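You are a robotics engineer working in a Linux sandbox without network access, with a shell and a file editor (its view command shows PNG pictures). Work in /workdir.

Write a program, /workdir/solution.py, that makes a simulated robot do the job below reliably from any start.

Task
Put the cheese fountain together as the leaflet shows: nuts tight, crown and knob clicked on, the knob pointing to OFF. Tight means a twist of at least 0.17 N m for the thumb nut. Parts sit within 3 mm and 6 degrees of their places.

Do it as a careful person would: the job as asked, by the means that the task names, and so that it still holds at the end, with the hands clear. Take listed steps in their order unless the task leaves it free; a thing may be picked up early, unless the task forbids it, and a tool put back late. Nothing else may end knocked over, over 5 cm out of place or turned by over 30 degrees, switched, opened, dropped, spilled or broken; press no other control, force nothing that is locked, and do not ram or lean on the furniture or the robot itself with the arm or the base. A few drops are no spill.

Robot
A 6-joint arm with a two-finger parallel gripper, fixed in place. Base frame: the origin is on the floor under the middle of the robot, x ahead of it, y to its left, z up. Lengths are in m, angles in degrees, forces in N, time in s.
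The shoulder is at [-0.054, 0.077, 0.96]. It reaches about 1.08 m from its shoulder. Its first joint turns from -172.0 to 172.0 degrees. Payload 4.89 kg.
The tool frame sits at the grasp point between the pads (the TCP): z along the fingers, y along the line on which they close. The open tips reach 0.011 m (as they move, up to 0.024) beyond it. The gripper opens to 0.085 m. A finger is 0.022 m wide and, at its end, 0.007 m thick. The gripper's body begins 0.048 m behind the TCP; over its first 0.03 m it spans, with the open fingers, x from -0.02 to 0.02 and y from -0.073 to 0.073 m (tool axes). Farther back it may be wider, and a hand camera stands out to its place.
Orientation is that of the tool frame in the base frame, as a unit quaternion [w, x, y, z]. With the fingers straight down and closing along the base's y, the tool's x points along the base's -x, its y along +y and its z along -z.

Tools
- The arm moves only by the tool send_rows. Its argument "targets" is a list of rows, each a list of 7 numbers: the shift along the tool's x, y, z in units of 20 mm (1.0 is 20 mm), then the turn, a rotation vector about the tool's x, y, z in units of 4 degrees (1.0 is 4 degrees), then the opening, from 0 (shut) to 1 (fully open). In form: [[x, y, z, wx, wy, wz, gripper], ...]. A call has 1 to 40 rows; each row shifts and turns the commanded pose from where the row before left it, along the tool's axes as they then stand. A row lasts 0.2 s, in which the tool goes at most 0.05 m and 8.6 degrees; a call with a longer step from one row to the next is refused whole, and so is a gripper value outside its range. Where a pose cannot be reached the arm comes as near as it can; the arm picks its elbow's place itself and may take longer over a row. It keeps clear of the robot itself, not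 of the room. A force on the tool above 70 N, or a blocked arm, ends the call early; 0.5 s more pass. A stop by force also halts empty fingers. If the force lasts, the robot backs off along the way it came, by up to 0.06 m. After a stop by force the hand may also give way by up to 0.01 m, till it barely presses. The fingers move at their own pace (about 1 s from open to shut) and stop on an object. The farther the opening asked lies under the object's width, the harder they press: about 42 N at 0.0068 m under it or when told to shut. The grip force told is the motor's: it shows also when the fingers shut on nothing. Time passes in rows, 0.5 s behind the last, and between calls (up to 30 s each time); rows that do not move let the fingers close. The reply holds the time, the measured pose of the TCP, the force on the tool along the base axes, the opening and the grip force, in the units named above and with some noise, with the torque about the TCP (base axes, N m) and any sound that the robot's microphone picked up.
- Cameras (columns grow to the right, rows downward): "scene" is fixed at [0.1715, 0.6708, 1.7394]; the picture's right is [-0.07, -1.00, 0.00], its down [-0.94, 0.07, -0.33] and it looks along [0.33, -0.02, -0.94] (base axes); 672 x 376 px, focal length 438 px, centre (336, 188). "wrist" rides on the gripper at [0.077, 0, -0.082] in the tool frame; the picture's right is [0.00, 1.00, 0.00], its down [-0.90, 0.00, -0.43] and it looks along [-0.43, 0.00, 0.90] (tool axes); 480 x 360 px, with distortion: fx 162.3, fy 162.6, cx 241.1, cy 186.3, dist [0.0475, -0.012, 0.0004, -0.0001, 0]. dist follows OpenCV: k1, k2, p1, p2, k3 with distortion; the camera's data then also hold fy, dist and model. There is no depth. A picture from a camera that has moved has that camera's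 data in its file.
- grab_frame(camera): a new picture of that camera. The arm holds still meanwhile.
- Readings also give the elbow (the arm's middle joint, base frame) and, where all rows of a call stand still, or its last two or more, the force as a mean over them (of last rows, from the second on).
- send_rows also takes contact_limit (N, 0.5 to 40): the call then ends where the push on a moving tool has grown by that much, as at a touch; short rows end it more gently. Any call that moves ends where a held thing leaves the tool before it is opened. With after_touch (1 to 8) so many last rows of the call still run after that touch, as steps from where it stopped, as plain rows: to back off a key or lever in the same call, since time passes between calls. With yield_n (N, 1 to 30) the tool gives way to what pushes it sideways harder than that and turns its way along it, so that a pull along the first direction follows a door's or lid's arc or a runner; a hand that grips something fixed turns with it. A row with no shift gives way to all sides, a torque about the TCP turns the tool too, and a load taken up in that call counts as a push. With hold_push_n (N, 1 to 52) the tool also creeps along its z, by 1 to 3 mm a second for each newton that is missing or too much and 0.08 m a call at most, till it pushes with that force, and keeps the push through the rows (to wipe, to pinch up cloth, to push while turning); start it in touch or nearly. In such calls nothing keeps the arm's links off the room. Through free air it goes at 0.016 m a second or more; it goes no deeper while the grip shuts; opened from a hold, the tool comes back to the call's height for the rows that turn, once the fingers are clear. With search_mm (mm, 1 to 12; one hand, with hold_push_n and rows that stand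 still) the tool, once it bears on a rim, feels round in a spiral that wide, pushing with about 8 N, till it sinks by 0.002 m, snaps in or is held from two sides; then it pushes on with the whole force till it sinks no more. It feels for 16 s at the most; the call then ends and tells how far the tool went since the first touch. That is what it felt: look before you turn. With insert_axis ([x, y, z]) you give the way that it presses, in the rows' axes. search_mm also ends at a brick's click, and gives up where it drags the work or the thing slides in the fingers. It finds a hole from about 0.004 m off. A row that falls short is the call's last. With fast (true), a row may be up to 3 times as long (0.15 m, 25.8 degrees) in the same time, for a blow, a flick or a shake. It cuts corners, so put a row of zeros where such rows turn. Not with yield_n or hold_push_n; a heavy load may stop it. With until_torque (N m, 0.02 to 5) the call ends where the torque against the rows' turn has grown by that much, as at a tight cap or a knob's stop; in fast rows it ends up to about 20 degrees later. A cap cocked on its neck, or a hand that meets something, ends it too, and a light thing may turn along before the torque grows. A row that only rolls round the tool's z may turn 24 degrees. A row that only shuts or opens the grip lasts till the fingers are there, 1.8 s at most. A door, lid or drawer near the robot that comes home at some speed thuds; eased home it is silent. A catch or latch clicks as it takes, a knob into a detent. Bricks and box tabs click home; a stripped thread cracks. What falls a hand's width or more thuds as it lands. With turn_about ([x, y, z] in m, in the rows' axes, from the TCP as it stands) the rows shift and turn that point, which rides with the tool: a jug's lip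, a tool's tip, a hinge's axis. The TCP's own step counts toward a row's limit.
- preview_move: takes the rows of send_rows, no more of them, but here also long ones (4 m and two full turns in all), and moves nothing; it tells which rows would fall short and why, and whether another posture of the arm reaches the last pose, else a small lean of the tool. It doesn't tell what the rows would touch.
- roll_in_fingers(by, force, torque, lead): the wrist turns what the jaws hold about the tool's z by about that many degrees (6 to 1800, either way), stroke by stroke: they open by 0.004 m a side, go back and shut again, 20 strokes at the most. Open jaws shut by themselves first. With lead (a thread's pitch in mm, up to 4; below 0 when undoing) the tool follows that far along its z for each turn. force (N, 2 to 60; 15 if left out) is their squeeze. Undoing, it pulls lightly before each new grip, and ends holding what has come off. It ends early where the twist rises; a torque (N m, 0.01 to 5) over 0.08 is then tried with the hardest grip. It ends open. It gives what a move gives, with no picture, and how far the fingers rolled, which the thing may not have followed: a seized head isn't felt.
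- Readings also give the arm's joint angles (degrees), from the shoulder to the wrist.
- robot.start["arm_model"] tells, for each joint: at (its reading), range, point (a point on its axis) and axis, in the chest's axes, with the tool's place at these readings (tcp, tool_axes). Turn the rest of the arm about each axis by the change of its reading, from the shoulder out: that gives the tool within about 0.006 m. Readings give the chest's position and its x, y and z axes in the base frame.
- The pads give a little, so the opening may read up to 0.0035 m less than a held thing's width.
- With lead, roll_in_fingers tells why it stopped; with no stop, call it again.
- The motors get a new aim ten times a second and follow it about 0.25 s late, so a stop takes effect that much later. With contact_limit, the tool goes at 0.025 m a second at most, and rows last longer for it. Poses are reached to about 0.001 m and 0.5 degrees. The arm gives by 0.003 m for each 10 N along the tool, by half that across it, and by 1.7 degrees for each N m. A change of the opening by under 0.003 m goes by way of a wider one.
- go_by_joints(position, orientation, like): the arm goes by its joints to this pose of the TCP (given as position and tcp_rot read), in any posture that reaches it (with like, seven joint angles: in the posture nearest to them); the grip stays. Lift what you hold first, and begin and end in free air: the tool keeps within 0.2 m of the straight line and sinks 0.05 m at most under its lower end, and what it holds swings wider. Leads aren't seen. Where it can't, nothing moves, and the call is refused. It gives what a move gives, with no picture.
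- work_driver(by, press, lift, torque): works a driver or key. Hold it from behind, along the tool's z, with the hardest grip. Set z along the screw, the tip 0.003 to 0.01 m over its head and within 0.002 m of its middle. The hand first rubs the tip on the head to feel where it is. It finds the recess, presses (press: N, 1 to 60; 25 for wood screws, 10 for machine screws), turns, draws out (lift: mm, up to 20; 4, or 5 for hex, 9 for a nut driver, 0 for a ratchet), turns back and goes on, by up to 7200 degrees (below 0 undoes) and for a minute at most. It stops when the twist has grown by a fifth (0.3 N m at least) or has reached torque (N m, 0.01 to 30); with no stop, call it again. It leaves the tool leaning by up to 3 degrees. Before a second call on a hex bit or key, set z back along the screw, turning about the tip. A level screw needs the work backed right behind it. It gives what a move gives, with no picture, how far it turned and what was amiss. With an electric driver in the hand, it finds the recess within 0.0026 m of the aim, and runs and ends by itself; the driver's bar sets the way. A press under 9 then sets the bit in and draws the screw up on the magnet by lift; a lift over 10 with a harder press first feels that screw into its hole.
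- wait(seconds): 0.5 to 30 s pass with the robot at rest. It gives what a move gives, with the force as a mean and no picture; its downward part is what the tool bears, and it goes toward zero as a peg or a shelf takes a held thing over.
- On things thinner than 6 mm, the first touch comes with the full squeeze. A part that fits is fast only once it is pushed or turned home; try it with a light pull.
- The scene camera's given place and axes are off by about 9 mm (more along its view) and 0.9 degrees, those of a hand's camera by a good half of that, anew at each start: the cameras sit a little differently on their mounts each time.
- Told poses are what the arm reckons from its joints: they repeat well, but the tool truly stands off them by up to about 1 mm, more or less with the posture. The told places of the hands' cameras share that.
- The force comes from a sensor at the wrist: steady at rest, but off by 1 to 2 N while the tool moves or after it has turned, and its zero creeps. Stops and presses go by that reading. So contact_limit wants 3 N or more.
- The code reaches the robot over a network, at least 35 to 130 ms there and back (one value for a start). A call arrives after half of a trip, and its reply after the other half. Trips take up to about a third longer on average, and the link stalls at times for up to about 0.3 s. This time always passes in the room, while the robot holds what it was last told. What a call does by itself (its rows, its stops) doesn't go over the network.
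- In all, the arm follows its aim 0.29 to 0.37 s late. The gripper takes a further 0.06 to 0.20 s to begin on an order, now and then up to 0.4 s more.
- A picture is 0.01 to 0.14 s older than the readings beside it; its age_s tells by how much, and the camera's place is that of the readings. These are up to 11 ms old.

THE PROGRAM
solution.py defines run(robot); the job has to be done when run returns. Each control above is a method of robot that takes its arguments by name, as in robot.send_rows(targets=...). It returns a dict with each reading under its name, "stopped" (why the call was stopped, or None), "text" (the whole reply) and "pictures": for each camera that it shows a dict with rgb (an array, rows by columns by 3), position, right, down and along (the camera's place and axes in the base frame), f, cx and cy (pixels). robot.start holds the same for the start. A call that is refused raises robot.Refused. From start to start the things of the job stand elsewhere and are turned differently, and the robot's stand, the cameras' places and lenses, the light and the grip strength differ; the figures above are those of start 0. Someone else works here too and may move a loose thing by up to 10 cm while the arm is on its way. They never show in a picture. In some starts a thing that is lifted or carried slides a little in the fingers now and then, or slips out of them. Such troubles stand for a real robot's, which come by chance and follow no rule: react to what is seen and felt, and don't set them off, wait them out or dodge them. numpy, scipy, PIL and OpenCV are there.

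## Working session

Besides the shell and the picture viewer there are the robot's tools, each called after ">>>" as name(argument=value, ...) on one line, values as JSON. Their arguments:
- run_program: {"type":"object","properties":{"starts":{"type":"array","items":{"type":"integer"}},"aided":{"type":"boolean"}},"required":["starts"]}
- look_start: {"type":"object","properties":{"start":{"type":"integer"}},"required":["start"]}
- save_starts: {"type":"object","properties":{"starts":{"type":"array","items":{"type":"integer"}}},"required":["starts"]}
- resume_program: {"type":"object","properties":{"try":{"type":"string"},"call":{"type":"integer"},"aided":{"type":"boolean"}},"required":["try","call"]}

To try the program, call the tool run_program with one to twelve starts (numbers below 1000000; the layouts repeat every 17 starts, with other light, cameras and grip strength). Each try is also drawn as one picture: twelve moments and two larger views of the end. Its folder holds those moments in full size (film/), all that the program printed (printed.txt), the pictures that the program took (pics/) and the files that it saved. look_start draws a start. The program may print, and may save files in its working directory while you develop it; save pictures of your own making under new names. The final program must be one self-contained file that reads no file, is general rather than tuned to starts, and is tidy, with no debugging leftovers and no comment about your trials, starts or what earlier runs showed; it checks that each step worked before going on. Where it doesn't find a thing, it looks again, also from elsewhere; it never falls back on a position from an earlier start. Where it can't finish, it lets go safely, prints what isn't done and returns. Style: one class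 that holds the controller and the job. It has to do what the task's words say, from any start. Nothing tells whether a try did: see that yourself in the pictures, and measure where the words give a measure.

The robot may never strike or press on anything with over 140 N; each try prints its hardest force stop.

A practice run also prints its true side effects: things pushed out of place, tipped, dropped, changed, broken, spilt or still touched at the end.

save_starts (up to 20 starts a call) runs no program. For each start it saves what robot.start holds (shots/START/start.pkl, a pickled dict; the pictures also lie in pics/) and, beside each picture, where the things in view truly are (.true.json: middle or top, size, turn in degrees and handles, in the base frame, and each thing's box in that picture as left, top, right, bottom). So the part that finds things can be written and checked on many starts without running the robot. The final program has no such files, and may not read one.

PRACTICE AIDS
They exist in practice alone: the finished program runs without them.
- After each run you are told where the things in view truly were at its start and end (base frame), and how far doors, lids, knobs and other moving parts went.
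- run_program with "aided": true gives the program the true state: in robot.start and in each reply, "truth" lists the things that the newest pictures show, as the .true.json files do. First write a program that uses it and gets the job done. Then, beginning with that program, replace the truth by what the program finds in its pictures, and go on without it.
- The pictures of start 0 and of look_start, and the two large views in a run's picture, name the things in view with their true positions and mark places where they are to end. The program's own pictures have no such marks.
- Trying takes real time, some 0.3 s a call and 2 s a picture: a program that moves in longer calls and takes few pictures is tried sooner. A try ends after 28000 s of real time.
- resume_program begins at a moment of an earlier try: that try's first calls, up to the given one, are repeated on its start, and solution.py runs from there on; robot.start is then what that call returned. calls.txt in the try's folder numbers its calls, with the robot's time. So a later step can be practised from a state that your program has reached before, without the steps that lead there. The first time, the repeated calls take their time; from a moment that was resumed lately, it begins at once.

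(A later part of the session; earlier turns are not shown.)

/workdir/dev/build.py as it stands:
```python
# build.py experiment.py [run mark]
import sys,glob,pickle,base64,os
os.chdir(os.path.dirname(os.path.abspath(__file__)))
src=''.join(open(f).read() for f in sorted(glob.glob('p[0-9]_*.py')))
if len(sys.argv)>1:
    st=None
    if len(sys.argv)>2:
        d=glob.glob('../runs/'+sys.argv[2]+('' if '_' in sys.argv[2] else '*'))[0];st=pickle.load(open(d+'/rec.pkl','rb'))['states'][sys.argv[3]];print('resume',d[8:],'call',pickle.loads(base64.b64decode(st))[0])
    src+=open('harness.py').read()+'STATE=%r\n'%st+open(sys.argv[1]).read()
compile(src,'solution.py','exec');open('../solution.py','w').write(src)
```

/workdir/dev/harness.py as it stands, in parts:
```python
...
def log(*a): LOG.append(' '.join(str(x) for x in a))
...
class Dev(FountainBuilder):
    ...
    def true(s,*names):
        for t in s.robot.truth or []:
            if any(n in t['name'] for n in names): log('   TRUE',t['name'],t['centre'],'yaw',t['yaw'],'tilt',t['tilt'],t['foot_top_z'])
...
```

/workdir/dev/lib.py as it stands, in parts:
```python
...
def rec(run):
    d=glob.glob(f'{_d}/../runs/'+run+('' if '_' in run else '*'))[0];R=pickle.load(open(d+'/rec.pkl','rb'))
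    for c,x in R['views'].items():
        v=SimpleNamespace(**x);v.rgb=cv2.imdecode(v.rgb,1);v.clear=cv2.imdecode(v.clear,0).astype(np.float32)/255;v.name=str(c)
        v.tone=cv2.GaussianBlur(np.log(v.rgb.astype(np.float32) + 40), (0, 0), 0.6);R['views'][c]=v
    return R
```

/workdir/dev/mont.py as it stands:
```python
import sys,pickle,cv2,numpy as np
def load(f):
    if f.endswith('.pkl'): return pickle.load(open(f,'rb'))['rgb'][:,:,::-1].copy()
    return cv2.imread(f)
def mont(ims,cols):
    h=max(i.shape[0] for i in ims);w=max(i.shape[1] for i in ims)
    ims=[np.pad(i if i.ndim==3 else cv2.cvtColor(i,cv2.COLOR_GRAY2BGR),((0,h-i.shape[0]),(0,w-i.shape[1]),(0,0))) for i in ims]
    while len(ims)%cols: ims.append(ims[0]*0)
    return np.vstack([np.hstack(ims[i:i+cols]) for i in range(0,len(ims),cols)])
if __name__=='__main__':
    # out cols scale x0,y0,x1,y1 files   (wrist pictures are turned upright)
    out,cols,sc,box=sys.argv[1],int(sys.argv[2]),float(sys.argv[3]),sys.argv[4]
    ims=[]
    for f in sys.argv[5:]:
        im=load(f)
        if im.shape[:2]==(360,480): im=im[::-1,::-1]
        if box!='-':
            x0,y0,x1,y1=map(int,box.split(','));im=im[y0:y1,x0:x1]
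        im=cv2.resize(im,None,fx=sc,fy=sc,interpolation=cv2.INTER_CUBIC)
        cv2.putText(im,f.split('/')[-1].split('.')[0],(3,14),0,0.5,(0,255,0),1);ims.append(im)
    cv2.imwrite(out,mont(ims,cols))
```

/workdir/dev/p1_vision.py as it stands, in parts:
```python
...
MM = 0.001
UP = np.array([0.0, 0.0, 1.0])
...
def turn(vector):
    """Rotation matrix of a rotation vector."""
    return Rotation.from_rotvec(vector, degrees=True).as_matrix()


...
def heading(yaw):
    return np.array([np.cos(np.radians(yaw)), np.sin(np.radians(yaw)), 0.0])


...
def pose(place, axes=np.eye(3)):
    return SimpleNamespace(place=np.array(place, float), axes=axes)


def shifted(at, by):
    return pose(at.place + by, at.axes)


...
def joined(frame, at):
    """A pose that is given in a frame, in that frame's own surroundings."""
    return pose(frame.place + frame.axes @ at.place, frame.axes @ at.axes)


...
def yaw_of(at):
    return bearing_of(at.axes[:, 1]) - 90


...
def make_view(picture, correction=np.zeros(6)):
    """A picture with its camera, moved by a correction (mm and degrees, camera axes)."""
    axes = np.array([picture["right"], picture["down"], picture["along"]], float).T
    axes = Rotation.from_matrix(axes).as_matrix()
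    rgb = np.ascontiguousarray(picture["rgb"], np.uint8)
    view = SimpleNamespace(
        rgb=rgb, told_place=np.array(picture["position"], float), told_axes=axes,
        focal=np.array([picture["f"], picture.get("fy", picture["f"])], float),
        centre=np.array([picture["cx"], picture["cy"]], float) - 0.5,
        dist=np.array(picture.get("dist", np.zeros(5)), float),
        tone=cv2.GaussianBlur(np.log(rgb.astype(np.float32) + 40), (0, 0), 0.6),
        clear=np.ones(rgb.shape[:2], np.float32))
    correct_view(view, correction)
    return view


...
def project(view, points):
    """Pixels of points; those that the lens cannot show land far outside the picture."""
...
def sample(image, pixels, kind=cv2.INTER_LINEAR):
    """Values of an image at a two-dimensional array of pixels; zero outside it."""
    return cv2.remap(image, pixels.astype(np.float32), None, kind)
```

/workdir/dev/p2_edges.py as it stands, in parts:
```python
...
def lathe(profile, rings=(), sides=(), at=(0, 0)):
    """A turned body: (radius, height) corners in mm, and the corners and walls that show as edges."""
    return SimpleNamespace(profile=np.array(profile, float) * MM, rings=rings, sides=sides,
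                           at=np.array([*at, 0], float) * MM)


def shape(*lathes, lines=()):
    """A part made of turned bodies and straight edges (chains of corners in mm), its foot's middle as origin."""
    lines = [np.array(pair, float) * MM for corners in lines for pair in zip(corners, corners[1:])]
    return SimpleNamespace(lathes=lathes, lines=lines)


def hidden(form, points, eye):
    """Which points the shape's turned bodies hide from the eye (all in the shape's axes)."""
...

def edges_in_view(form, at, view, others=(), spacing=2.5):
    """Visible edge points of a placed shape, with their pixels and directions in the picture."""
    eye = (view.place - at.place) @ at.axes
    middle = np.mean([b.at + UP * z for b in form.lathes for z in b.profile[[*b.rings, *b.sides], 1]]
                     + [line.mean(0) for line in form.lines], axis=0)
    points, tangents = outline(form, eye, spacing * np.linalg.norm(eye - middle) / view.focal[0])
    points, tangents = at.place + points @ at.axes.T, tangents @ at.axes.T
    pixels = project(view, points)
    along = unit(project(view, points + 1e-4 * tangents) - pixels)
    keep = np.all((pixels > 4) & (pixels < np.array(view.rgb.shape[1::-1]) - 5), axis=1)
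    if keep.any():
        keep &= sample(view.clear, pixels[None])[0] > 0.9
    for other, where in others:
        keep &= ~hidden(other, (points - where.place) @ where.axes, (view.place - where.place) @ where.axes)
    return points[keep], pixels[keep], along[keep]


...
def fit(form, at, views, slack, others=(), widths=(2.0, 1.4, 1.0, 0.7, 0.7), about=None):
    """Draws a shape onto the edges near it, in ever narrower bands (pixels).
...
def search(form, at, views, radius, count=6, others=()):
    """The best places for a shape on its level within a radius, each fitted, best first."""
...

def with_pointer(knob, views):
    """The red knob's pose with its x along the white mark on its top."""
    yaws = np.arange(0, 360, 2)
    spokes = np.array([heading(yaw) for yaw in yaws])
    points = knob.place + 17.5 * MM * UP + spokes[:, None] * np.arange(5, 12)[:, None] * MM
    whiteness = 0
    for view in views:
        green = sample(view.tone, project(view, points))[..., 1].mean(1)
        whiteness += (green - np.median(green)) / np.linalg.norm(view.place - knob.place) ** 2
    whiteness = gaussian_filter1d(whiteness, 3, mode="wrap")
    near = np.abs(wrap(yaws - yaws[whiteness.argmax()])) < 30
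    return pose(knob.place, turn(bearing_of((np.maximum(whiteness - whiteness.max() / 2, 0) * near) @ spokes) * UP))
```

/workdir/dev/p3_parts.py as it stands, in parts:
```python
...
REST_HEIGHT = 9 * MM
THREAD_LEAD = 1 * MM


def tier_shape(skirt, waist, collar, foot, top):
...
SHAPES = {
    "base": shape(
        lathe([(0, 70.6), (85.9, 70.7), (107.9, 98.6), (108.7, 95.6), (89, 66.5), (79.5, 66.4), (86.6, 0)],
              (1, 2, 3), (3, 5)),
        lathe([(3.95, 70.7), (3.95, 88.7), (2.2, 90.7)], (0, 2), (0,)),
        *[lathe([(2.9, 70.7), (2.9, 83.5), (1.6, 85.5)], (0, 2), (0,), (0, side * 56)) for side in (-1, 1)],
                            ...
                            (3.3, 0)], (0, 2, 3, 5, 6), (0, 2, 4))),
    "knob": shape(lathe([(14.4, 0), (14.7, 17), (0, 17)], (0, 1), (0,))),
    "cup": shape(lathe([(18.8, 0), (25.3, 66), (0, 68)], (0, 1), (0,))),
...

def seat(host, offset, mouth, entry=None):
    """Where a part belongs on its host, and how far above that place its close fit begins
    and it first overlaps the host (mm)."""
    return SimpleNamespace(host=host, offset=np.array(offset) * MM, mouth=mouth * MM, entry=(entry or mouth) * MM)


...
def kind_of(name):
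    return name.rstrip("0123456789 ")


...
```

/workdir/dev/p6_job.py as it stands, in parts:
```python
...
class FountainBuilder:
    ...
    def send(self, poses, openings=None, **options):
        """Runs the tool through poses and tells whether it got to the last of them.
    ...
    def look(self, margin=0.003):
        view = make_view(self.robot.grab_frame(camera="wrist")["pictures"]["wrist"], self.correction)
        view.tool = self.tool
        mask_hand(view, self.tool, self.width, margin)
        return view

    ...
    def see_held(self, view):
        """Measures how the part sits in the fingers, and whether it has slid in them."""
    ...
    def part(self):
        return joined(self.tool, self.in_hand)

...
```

```bash
cd /workdir/dev && for s in 2 14; do W=150 ./L 015_start$s "MARK small tier [0-9]" "MARK crown over" | grep -E "see_held|TRUE fountain crown|set_opening|travel<bring"; done; W=170 ./L 015_start1 "MARK medium tier held" "SEATED"; W=150 ./L 015_start1 "MARK survey" "MARK auger held" | head -4
cat > x7.py <<'E'
def experiment(s):
    for k in range(9):
        try:
            s.send([shifted(s.aim,0.03*UP)]);s.see_held(s.look());s.true('crown')
        except RuntimeError as e:
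            log('ERROR',e);s.look();s.true('crown');break
E
python3 build.py x7.py 015_start3 "crown held"
```

```text
#176 361s set_opening<pick<fetch 2 [587.7 629.3 773.6] F [-0.16,0.13,-0.14] T [0.0,-0.03,0.0] w55.9 g23 
 fit see_held crown [178] [588.2 634.2 776.7] t[-0. 0.1] y-0.0 s0.46 d [0.2 -0.1 -0.]
 TRUE fountain crown [0.588,0.634,0.788] yaw 134.0 tilt 0 [0.775,0.801]
#179 370s travel<bring 21 [485.3 771.2 1040.1] F [0.3,0.8,-0.5] T [-0.07,0.04,0.02] w55.9 g22 
 fit see_held crown [180] [488.1 775.5 1007.7] t[-0.3 -0.1] y-25.1 s0.51 d [0. 0. -0.2]
 fit see_held crown [183] [488.2 775.6 984.5] t[-0.1 -0.] y-25.1 s0.50 d [-0. 0.1 0.1]
 TRUE fountain crown [0.488,0.776,0.994] yaw 109.0 tilt 0 [0.981,1.007]
#152 328s set_opening<pick<fetch 2 [294.4 464.2 772.5] F [-0.34,-0.33,1.25] T [0.06,-0.07,-0.01] w55.8 g30 
 fit see_held crown [154] [296.1 467.6 774.8] t[0.2 -0.] y0.0 s0.53 d [0. -0. -0.1]
 TRUE fountain crown [0.296,0.469,0.787] yaw -64.0 tilt 0 [0.774,0.8]
#155 338s travel<bring 24 [389.5 712.7 1038.1] F [0.4,-0.2,0.0] T [0.01,0.07,0.04] w55.8 g30 
 fit see_held crown [156] [391.4 716.1 1006.] t[0.3 0.1] y-2.3 s0.43 d [0.1 -0.1 -0.2]
 fit see_held crown [159] [390.4 716. 983.6] t[0.3 0.2] y-2.3 s0.45 d [0. -0.1 -0.]
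 TRUE fountain crown [0.39,0.717,0.994] yaw -67.0 tilt 0 [0.981,1.007]
== MARK medium tier held 128
#129 267s travel<bring 25 [477.4 683. 1051.9] F [-0.8,1.5,0.2] T [-0.21,-0.05,-0.12] w49.5 g39 
 fit see_fountain base [130] [481. 685. 740.2] t[-0. -0.] y44.6 s0.50 d [-1.4 -2.9 -0.]
 fit see_fountain tower [130] [481.3 688. 809.5] t[-0. -0.] y44.6 s0.47 d [1.3 2.8 0.2]
 fit see_held medium tier [130] [481.4 687.1 1005.7] t[0.5 1.2] y-21.4 s0.50 d [-0.2 -0.8 -0.1]
#131 269s slide<bring 5 [477.4 683.2 1040.9] F [-0.5,0.9,0.4] T [-0.18,-0.04,-0.06] w49.5 g38 
#132 273s slide<bring 10 {'cl': 5} [477.5 683.4 977.3] F [-0.2,0.1,-0.9] T [0.01,-0.04,-0.04] w49.5 g39 
 fit see_fountain base [130,133] [482. 687.1 740.2] t[-0. -0.] y44.6 s0.40 d [1. 2.1 0.]
 fit see_fountain tower [130,133] [482.3 689.8 809.8] t[-0. -0.] y44.6 s0.06 d [0. -0.4 0.3]
 fit see_held medium tier [133] [482.1 688.6 931.3] t[-0.2 -0.3] y-21.2 s0.52 d [0.3 0.4 0.]
#134 274s slide<bring 2 {'cl': 5} [478. 684.5 975.9] F [0.0,-0.2,-0.9] T [0.04,-0.01,-0.02] w49.5 g39 
 TRUE fountain base [0.465,0.67,0.789] yaw -45.0 tilt 0 [0.74,0.838]
 TRUE medium fountain tier [0.483,0.689,0.947] yaw -85.0 tilt 0 [0.93,0.963]
== MARK medium tier over 134
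#135 276s sink<insert 22 {'cl': 6} [478.1 684.8 971.1] F [0.3,-0.2,-0.4] T [-0.02,0.03,0.06] w49.5 g39 row 6: CONTACT 
#136 277s insert 1 [478.2 684.9 971.4] F [0.1,0.1,-0.4] T [-0.04,0.04,0.05] w49.5 g39 
#137 278s sink<insert 20 {'cl': 6} [478.3 685.1 970.6] F [0.0,0.0,-1.3] T [0.09,-0.05,-0.02] w49.5 g39 row 4: CONTACT 
#138 279s insert 1 [478.3 685.1 970.8] F [0.0,0.0,-1.2] T [0.07,-0.04,-0.03] w49.5 g38 
#139 281s sink<insert 19 {'cl': 6} [478.2 684.7 959.5] F [0.2,0.0,-0.3] T [-0.05,0.0,0.02] w49.5 g39 row 9: CONTACT 
#140 282s insert 1 [478.3 684.8 959.6] F [0.4,-0.2,-1.1] T [-0.03,0.02,0.04] w49.5 g38 
#141 284s sink<insert 14 {'cl': 6} [478.1 684.7 958.9] F [-0.4,-0.1,-0.4] T [-0.02,-0.07,-0.02] w49.5 g39 row 4: CONTACT 
#142 285s insert 1 [478.1 684.7 958.9] F [-0.1,-0.1,-0.8] T [0.0,-0.08,-0.01] w49.5 g39 
#143 286s insert 1 [478.3 684.8 961.3] F [-0.7,0.1,-0.3] T [-0.07,-0.03,-0.04] w49.5 g38 
#144 287s sink<insert 15 {'cl': 6} [477.7 684.3 958.2] F [-0.1,-0.7,-0.1] T [-0.02,0.01,0.01] w49.5 g39 row 5: CONTACT 
#145 288s insert 1 [477.7 684.3 958.2] F [-0.3,-0.6,-0.5] T [0.02,0.0,0.01] w49.5 g39 
#146 292s sink<insert 13 {'cl': 6} [477.4 684. 938.2] F [-0.4,-0.8,0.6] T [-0.04,0.03,-0.03] w49.2 g38 row 13: CONTACT 
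SEATED medium tier [-0.2 -0.5 -0.6]
== MARK survey 20
#21 66s travel<pick<fetch 26 [671.6 513.5 970.6] F [0.9,-1.8,-2.5] T [0.32,-0.05,0.09] w50.5 g0 
 fit check_place rest [22] [676. 517. 740.2] t[-0. -0.] y-0.0 s0.59 d [0.1 -0.3 0.]
#23 70s slide<pick<fetch 10 {'cl': 4} [672.1 513. 902.6] F [0.4,-0.6,0.3] T [0.08,0.06,0.09] w50.5 g0 
resume 015_start3 call 152
```

>>> resume_program(try="015_start3", call=152, aided=true)

```text
start 3: the program ran to its end; ended at 331 s after 10 calls; force stops 0; side effects: none; picture: runs/016_start3/film.png
truly, at the start (base frame, m): fountain base middle [0.465, 0.741, 0.789], turned -45.0 degrees; auger middle [0.648, 0.671, 0.839], turned -71.0 degrees; fountain tower middle [0.783, 0.756, 0.824], turned -145.0 degrees; large fountain tier middle [0.369, 0.939, 0.758], turned -45.0 degrees; medium fountain tier middle [0.224, 0.852, 0.756], turned -65.0 degrees; small fountain tier middle [0.285, 0.701, 0.755], turned -46.0 degrees; auger bearing middle [0.476, 0.523, 0.757], turned 81.0 degrees; thumb nut middle [0.622, 0.498, 0.751], turned 57.0 degrees; thumb nut middle [0.335, 0.582, 0.751], turned -83.0 degrees; fountain crown middle [0.59, 0.601, 0.753], turned -48.0 degrees; heat knob middle [0.556, 0.489, 0.749], turned 14.0 degrees
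truly, at the end (base frame, m): fountain base middle [0.465, 0.741, 0.789], turned -45.0 degrees; auger middle [0.482, 0.759, 0.9], turned -50.0 degrees; fountain tower middle [0.481, 0.759, 0.894], turned -45.0 degrees; large fountain tier middle [0.481, 0.758, 0.869], turned -36.0 degrees; medium fountain tier middle [0.481, 0.759, 0.908], turned -80.0 degrees; small fountain tier middle [0.48, 0.759, 0.944], turned -56.0 degrees; auger bearing middle [0.476, 0.523, 0.757], turned 81.0 degrees; thumb nut middle [0.522, 0.719, 0.83], turned -39.0 degrees; fountain crown middle [0.588, 0.627, 0.753], turned -106.0 degrees; heat knob middle [0.556, 0.489, 0.749], turned 14.0 degrees; auger rest middle [0.648, 0.671, 0.754], turned -71.0 degrees; mild dip cup middle [0.723, 0.507, 0.774], turned 55.0 degrees; mild dip cup middle [0.665, 0.438, 0.774], turned 105.0 degrees; hot dip cup middle [0.79, 0.568, 0.774], turned -45.0 degrees; fountain leaflet middle [0.608, 0.959, 0.873], turned -46.0 degrees; cup carrier middle [0.863, 0.389, 0.756], turned -45.0 degrees
```

```bash
cd /workdir/dev; W=170 ./L 016
```

```text
#153 326s experiment 1 [585. 598.2 837.3] F [-0.5,0.3,-0.2] T [-0.06,-0.06,-0.05] w56.5 g28 
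 fit see_held crown [154] [587.7 601.9 804.7] t[0.3 0.8] y0.0 s0.52 d [0.1 0.4 -0.2]
 TRUE fountain crown [0.589,0.601,0.817] yaw -48.0 tilt 0 [0.804,0.831]
#155 328s experiment 1 [585.5 598.3 867.5] F [0.0,0.1,-0.4] T [-0.02,-0.02,-0.01] w56.5 g28 
 fit see_held crown [156] [588.3 602.2 834.8] t[0.2 0.8] y0.0 s0.53 d [-0. 0.3 -0.1]
 TRUE fountain crown [0.59,0.602,0.848] yaw -48.0 tilt 0 [0.835,0.861]
#157 329s experiment 1 [585.5 598.4 897.7] F [-0.3,0.3,-0.9] T [-0.04,-0.07,-0.04] w56.5 g28 
 fit see_held crown [158] [588.6 602.3 865.] t[0.1 0.7] y0.0 s0.52 d [0.3 0.1 0.]
 TRUE fountain crown [0.59,0.602,0.878] yaw -48.0 tilt 0 [0.865,0.891]
#159 330s experiment 1 [585.3 597.1 927.8] F [0.2,0.4,-0.2] T [-0.03,0.02,-0.02] w55.2 g0 {'heard': 'thud'}
 fit see_held crown [160] [587.8 600.4 894.9] t[1.7 2.5] y0.1 s-0.01 d [-0.5 -0.6 -0.2]
 TRUE fountain crown [0.579,0.607,0.799] yaw -100.0 tilt 54 [0.765,0.832]
#161 331s experiment 1 [586.1 598.3 932.3] F [0.2,0.5,-1.0] T [-0.03,-0.01,0.01] w0.0 g20 row 1: the held thing left the tool 
ERROR the crown slipped out of the fingers
 TRUE fountain crown [0.588,0.627,0.753] yaw -106.0 tilt 0 [0.74,0.766]
== MARK end 162
```

```bash
cd /workdir/dev && python3 - <<'E'
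s=open('p1_vision.py').read()
s=s.replace("clear=np.ones(rgb.shape[:2], np.float32))","clear=np.ones(rgb.shape[:2], np.float32), carried=[])")
open('p1_vision.py','w').write(s)
s=open('p2_edges.py').read()
s=s.replace("""    for other, where in others:
        keep &= ~hidden(other, (points - where.place) @ where.axes, (view.place - where.place) @ where.axes)
    return""","""    keep &= unscreened(form, points, view, others)
    return""")
s=s.replace("""        for other, where in others:
            keep = ~hidden(other, (points - where.place) @ where.axes, (view.place - where.place) @ where.axes)
            points, tangents = points[keep], tangents[keep]
""","""        keep = unscreened(form, points, view, others)
        points, tangents = points[keep], tangents[keep]
""")
s=s.replace('''def edges_in_view(''','''def unscreened(form, points, view, others):
    """Which points of a shape are hidden neither by other placed shapes nor by what the hand carries."""
    keep = np.ones(len(points), bool)
    for other, where in [*others, *view.carried]:
        if other is not form:
            keep &= ~hidden(other, (points - where.place) @ where.axes, (view.place - where.place) @ where.axes)
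    return keep


def edges_in_view(''')
a=s.index("def with_pointer")
s=s[:a]+'''def with_pointer(knob, views):
    """The red knob's pose with its x along the white bar on its top."""
    yaws, sides = np.arange(0, 360, 0.5), np.arange(-3.4, 3.5, 0.2)
    spokes = np.array([heading(yaw) for yaw in yaws])[:, None, None]
    points = spokes * np.arange(5.5, 12)[:, None] + np.cross(UP, spokes) * sides[:, None, None] + 18.7 * UP
    total = 0
    for view in views:
        pixels = project(view, knob.place + points @ knob.axes.T * MM).reshape(len(yaws), -1, 2)
        green = sample(view.tone, pixels, cv2.INTER_CUBIC)[..., 1].reshape(points.shape[:3]).mean(2)
        ridge = -gaussian_filter1d(green, 5, axis=1, order=2, mode="nearest", truncate=6)
        total += (ridge * (1 - 0.03 * sides ** 2))[:, 10:-10].max(1)
    return pose(knob.place, knob.axes @ turn(yaws[total.argmax()] * UP))
'''
open('p2_edges.py','w').write(s)
s=open('p3_parts.py').read()
a=s.index("def seat(");b=s.index("PERIODS")
s=s[:a]+'''def seat(offset, mouth, entry=None):
    """Where a part belongs on the base, and how far above that place its close fit begins
    and it first overlaps the fountain (mm)."""
    return SimpleNamespace(offset=np.array(offset) * MM, mouth=mouth * MM, entry=(entry or mouth) * MM)


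SEATS = {
    "auger": seat((0, 0, 69.8), 21),
    "tower": seat((0, 0, 69.8), 17, 178),
    "nut 1": seat((0, -56, 73), 13),
    "nut 2": seat((0, 56, 73), 13),
    "large tier": seat((0, 0, 110.5), 38, 140),
    "medium tier": seat((0, 0, 152.2), 34, 98),
    "small tier": seat((0, 0, 189), 33, 61),
    "crown": seat((0, 0, 227.6), 11, 24),
    "bearing": seat((0, 0, 233.3), 18),
    "knob": seat((-132.2, 0, 40.2), 10),
}
'''+s[b:]
s=s.replace('"knob": shape(lathe([(14.4, 0), (14.7, 17), (0, 17)], (0, 1), (0,))),','"knob": shape(lathe([(14.4, 0), (14.8, 16.8), (0, 17)], (0, 1), (0,))),')
s=s.replace("THREAD_LEAD = 1 * MM\n","THREAD_LEAD = 1 * MM\nTHREAD_LENGTH = 6 * MM\n")
s+='''

def assembly(names):
    """The base with these parts on their seats, as one shape."""
    form = shape(*SHAPES["base"].lathes)
    form.lines += SHAPES["base"].lines
    for name in names:
        part, (x, y, z) = SHAPES[kind_of(name)], SEATS[name].offset / MM
        form.lathes += tuple(lathe(body.profile / MM + [0, z], body.rings, body.sides, body.at[:2] / MM + [x, y])
                             for body in part.lathes)
        form.lines += [line + SEATS[name].offset for line in part.lines]
    return form
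'''
open('p3_parts.py','w').write(s)
s=open('lib.py').read().replace("v=SimpleNamespace(**x);","v=SimpleNamespace(**{'carried':[],**x});");open('lib.py','w').write(s)
E
cat > m18.py <<'E'
from lib import *
for st in map(int,sys.argv[1:]):
    R=rec('015_start%d'%st);marks={k:pickle.loads(__import__('base64').b64decode(v)) for k,v in R['states'].items()};done=[]
    for name in SEATS:
        if name+' over' not in marks: continue
        c0,c1=marks[name+' held'][0],marks[name+' over'][0];k=kind_of(name)
        cs=[c for c in R['views'] if c0<c<=c1];vs=[R['views'][c] for c in cs]
        for c,v in zip(cs,vs):
            f=[f for f in R['fits'] if f[0]==k and c in f[3]][0];v.carried=[(SHAPES[k],pose(f[1],f[2]))]
        base=marks[name+' held'][1]['things']['base'];S=marks[name+' over'][1]
        # tool at first seated reply
        import re
        L=open('../runs/015_start%d/log.txt'%st).read().split('MARK %s over'%name)[1].split('SEATED')[0].split('\n');L=[l for l in L if l.startswith('#')];l=([l for l in L if 'snap' in l]+L[-1:])[0]
        t=R['text'][int(l.split()[0][1:])];g=lambda n:eval(re.search(n+r': (\[.*\])',t)[1]);q=g('tcp_rot')
        true=joined(pose(g('position'),Rotation.from_quat(q[1:]+q[:1]).as_matrix()),S['in_hand'])
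        A=assembly([d for d in done if 'nut' not in d]);out=[];H=turn(yaw_of(S['aim'])*UP)
        host=S['things']['tower' if name not in('auger','tower','nut 1','nut 2','knob') else 'base']
        out.append(str(np.round(((joined(host,pose(SEATS[name].offset)).place-true.place)@H)[:2]*1000,1)))
        for views in(vs[:1],vs[1:],vs):
            b=fit(A,base,views,(1.5,1.5,.1,0,0,.5));out.append('%s %.2f'%(np.round((joined(b,pose(SEATS[name].offset)).place-true.place)@H*1000,1)[:2+(len(views)==2)],b.score))
        print(st,name[:6],*out,sep=' | ');done.append(name)
E
OMP_NUM_THREADS=1 python3 m18.py 1 2 3 14 | sed 's/  */ /g'
```

```text
1 | auger | [-0.9 -0.2] | [-1. -0.1] 0.42 | [-0.8 -0.2] 0.43 | [-0.9 -0.2 -0. ] 0.44
1 | tower | [-1.5 -0.9] | [-1. -1.1] 0.13 | [-2.2 -0.9] 0.38 | [-1.9 -0.9 -0.4] 0.36
1 | nut 1 | [-0.2 -0.2] | [-0.2 -0.6] 0.52 | [-0.1 -0.7] 0.51 | [-0.1 -0.6 -5.4] 0.52
1 | nut 2 | [1. 0.5] | [0.8 0.3] 0.46 | [1. 0.3] 0.43 | [ 0.9 0.3 -6. ] 0.45
1 | large | [-0.5 0. ] | [-0.3 -0.3] 0.44 | [-0.4 -0.4] 0.48 | [-0.4 -0.3 0.4] 0.48
1 | medium | [0.5 0.1] | [-1.2 -0.1] 0.51 | [-1.5 -0.5] 0.51 | [-1.4 -0.4 0.3] 0.52
1 | small | [0.2 0.3] | [-0.4 -0.3] 0.54 | [-0.4 -0.2] 0.54 | [-0.4 -0.3 0.4] 0.55
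1 | crown | [-0.4 0.2] | [-0.6 -0.5] 0.57 | [-0.3 -0.6] 0.59 | [-0.4 -0.5 -0.3] 0.59
1 | bearin | [0.7 0.1] | [ 0.4 -0.4] 0.52 | [-0.1 -0.3] 0.53 | [ 0.2 -0.3 0.5] 0.53
1 | knob | [-0.6 -0.1] | [ 0.9 -1. ] 0.43 | [ 1. -1.3] 0.41 | [ 1. -1.2 0.4] 0.44
2 | auger | [-0.3 -0.3] | [-0.2 -0.2] 0.50 | [-0.3 -0.4] 0.50 | [-0.3 -0.3 -0.3] 0.51
2 | tower | [-0.7 -0.1] | [-1. 0.3] 0.15 | [-0.7 -0.2] 0.39 | [-0.8 -0.1 0.3] 0.36
2 | nut 1 | [-0.6 0.1] | [-0.5 -0.2] 0.51 | [-0.6 -0.1] 0.51 | [-0.5 -0.1 -5.3] 0.52
2 | nut 2 | [ 0.6 -0. ] | [0.5 0. ] 0.47 | [ 0.7 -0. ] 0.47 | [ 0.6 0. -6. ] 0.48
2 | large | [-0.4 0.2] | [-0.8 0.2] 0.46 | [-0.5 0.2] 0.48 | [-0.5 0.1 0.4] 0.49
2 | medium | [0.6 0.5] | [0.4 0.3] 0.50 | [0.6 0.4] 0.55 | [0.5 0.4 1.2] 0.54
2 | small | [-0. 0.1] | [-0.5 0.1] 0.55 | [-0.6 0.1] 0.59 | [-0.6 0.1 -0. ] 0.58
2 | crown | [0.2 0.2] | [-0.2 -0.1] 0.55 | [-0.2 -0. ] 0.60 | [-0.2 -0. 0. ] 0.58
2 | bearin | [ 0.6 -0.5] | [ 0.4 -0.1] 0.46 | [0.7 0. ] 0.49 | [ 0.6 -0. 2.7] 0.48
2 | knob | [ 1.6 -0.6] | [ 1.5 -0.5] 0.48 | [ 1.4 -0.5] 0.56 | [ 1.6 -0.4 0.1] 0.58
3 | auger | [-0.3 -0.4] | [-0.4 -0.4] 0.44 | [-0.3 -0.4] 0.44 | [-0.3 -0.4 0. ] 0.45
3 | tower | [ 0.8 -0.8] | [ 1.4 -1.8] 0.18 | [ 0.9 -0.7] 0.57 | [ 0.9 -0.8 -0.6] 0.51
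3 | nut 1 | [0.1 0.4] | [0.2 0.5] 0.52 | [-0.2 0.8] 0.48 | [ 0. 0.7 -6.2] 0.50
3 | nut 2 | [0.1 0.5] | [-0. 0.4] 0.45 | [-0.1 0.4] 0.44 | [-0. 0.4 -6. ] 0.45
3 | large | [-0.3 0.4] | [ 0. -0.2] 0.46 | [-0.3 -0. ] 0.44 | [-0.2 -0.1 0.8] 0.46
3 | medium | [-0.2 0.1] | [-1.2 -0.4] 0.49 | [-1.7 -0.5] 0.49 | [-1.6 -0.5 0.4] 0.50
3 | small | [-0.9 0.2] | [-0.6 -0.7] 0.56 | [-0.9 -0.7] 0.52 | [-0.7 -0.7 0.3] 0.55
3 | knob | [1.4 0.8] | [1.1 0.9] 0.40 | [1.2 0.8] 0.43 | [1.2 0.8 0.2] 0.45
14 | auger | [-0.5 0.1] | [-0.6 0.2] 0.50 | [-0.4 0. ] 0.49 | [-0.4 0.1 -0.1] 0.51
14 | tower | [-0.3 0.7] | [0.1 1.1] 0.20 | [-0.4 0.7] 0.41 | [-0.2 0.7 0.4] 0.36
14 | nut 1 | [0.8 0.1] | [ 0.9 -0.5] 0.55 | [ 0.7 -0.3] 0.51 | [ 0.8 -0.3 -6.2] 0.53
14 | nut 2 | [ 0.5 -0.6] | [ 0.3 -0.6] 0.44 | [ 0.8 -0.7] 0.41 | [ 0.5 -0.7 -6.1] 0.42
14 | large | [-1. -0.] | [-1.5 0.1] 0.46 | [-1.2 0.3] 0.45 | [-1.2 0.2 0.7] 0.47
14 | medium | [-0.4 -0.2] | [-1.3 0.1] 0.54 | [-0.9 -0.1] 0.54 | [-1. -0.1 0.6] 0.55
14 | small | [-0.6 0.2] | [-0.9 0.4] 0.56 | [-0.8 0.1] 0.57 | [-0.8 0.2 0.5] 0.57
14 | crown | [-0. 0.2] | [-0.5 0.3] 0.57 | [-0.4 0.2] 0.59 | [-0.5 0.2 -0.3] 0.59
14 | knob | [ 0.9 -0.7] | [-5.4 0.8] 0.31 | [-5.7 1. ] 0.28 | [-5.4 0.9 0.5] 0.31
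```

```bash
cd /workdir/dev && W=120 ./L 014 | grep -E "^S " | awk 'NR%2==1'; W=150 ./L 013 | grep -E "^S " | tail -7
```

```text
S 0 -0.1 [0.5 -0.2 0.6] tq 0.03 -147.0 [0.465,0.739] -47.0 0.0233 chest axes: [[1.0,0.0,0.0],
S 4 3.3 [0. -0.2 0.2] tq 0.08 -151.0 [0.465,0.739] -47.0 0.0233 chest axes: [[1.0,0.0,0.0],
S 8 7.2 [-0. -0.4 0.4] tq 0.10 -154.0 [0.465,0.739] -47.0 0.0233 chest axes: [[1.0,0.0,0.0],
S 12 11.2 [-0.3 -0.1 0.6] tq 0.10 -158.0 [0.465,0.739] -47.0 0.0233 chest axes: [[1.0,0.0,0.0],
S 16 15.1 [-0.7 -0.2 0.7] tq 0.17 -162.0 [0.465,0.739] -47.0 0.0233 chest axes: [[1.0,0.0,0.0],
S 20 19.1 [-0.4 0.1 0.9] tq 0.16 -165.0 [0.465,0.739] -47.0 0.0233 chest axes: [[1.0,0.0,0.0],
S 24 22.8 [-0.7 -0.2 1.3] tq 0.12 -169.0 [0.465,0.739] -47.0 0.0233 chest axes: [[1.0,0.0,0.0],
S 28 26.8 [-0.7 0. 1.2] tq 0.20 -172.0 [0.465,0.739] -47.0 0.0237 chest axes: [[1.0,0.0,0.0],
S 32 30.6 [-1.1 0.3 1.4] tq 0.23 -176.0 [0.465,0.739] -47.0 0.0237 chest axes: [[1.0,0.0,0.0],
S 27 True 72 [1.5 -0.2 1.4] [-0.8 -2.4 0.2] [1.4 0.3 1.6] [2.3 0.2 0.] tq 0.00 40.0 0.813 [0.465,0.739] -47.0
S 28 True 72 [1.2 -0. 1.8] [-2.2 -2.4 0.4] [1.7 -0.1 1.2] [2.1 0.8 1.6] tq 0.06 -34.0 0.813 [0.465,0.739] -47.0
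S 29 True 72 [1.4 0.7 1.4] [-2.4 -2.7 0.3] [1.8 -0.1 1.2] [2.2 0.8 0.5] tq 0.02 -106.0 0.813 [0.465,0.739] -47.0
S 30 False 41 [1.5 0.2 1.8] [-1.9 -1.2 -0.1] [0.1 0. 0.] [0.7 -0.5 0.2] tq -0.01 -143.0 0.813 [0.465,0.739] -47.0
S 31 False 0 [-0.1 0.7 -0.5] [-0.2 -0.2 0.4] [0.1 0. 0.1] [0.3 -0. 0.2] tq 0.06 -146.0 0.813 [0.465,0.739] -47.0
S 32 False 0 [-0.3 0.2 0.6] [0. 0.2 0.] [0.1 0.1 0.1] [-0.3 -0.2 0.3] tq -0.04 -146.0 0.813 [0.465,0.739] -47.0
S 33 False 0 [-0.3 0.3 0.5] [-0.4 0. 1.3] [-0.1 0.1 0.] [0.7 -0.3 0.6] tq 0.01 -147.0 0.813 [0.465,0.739] -47.0
```

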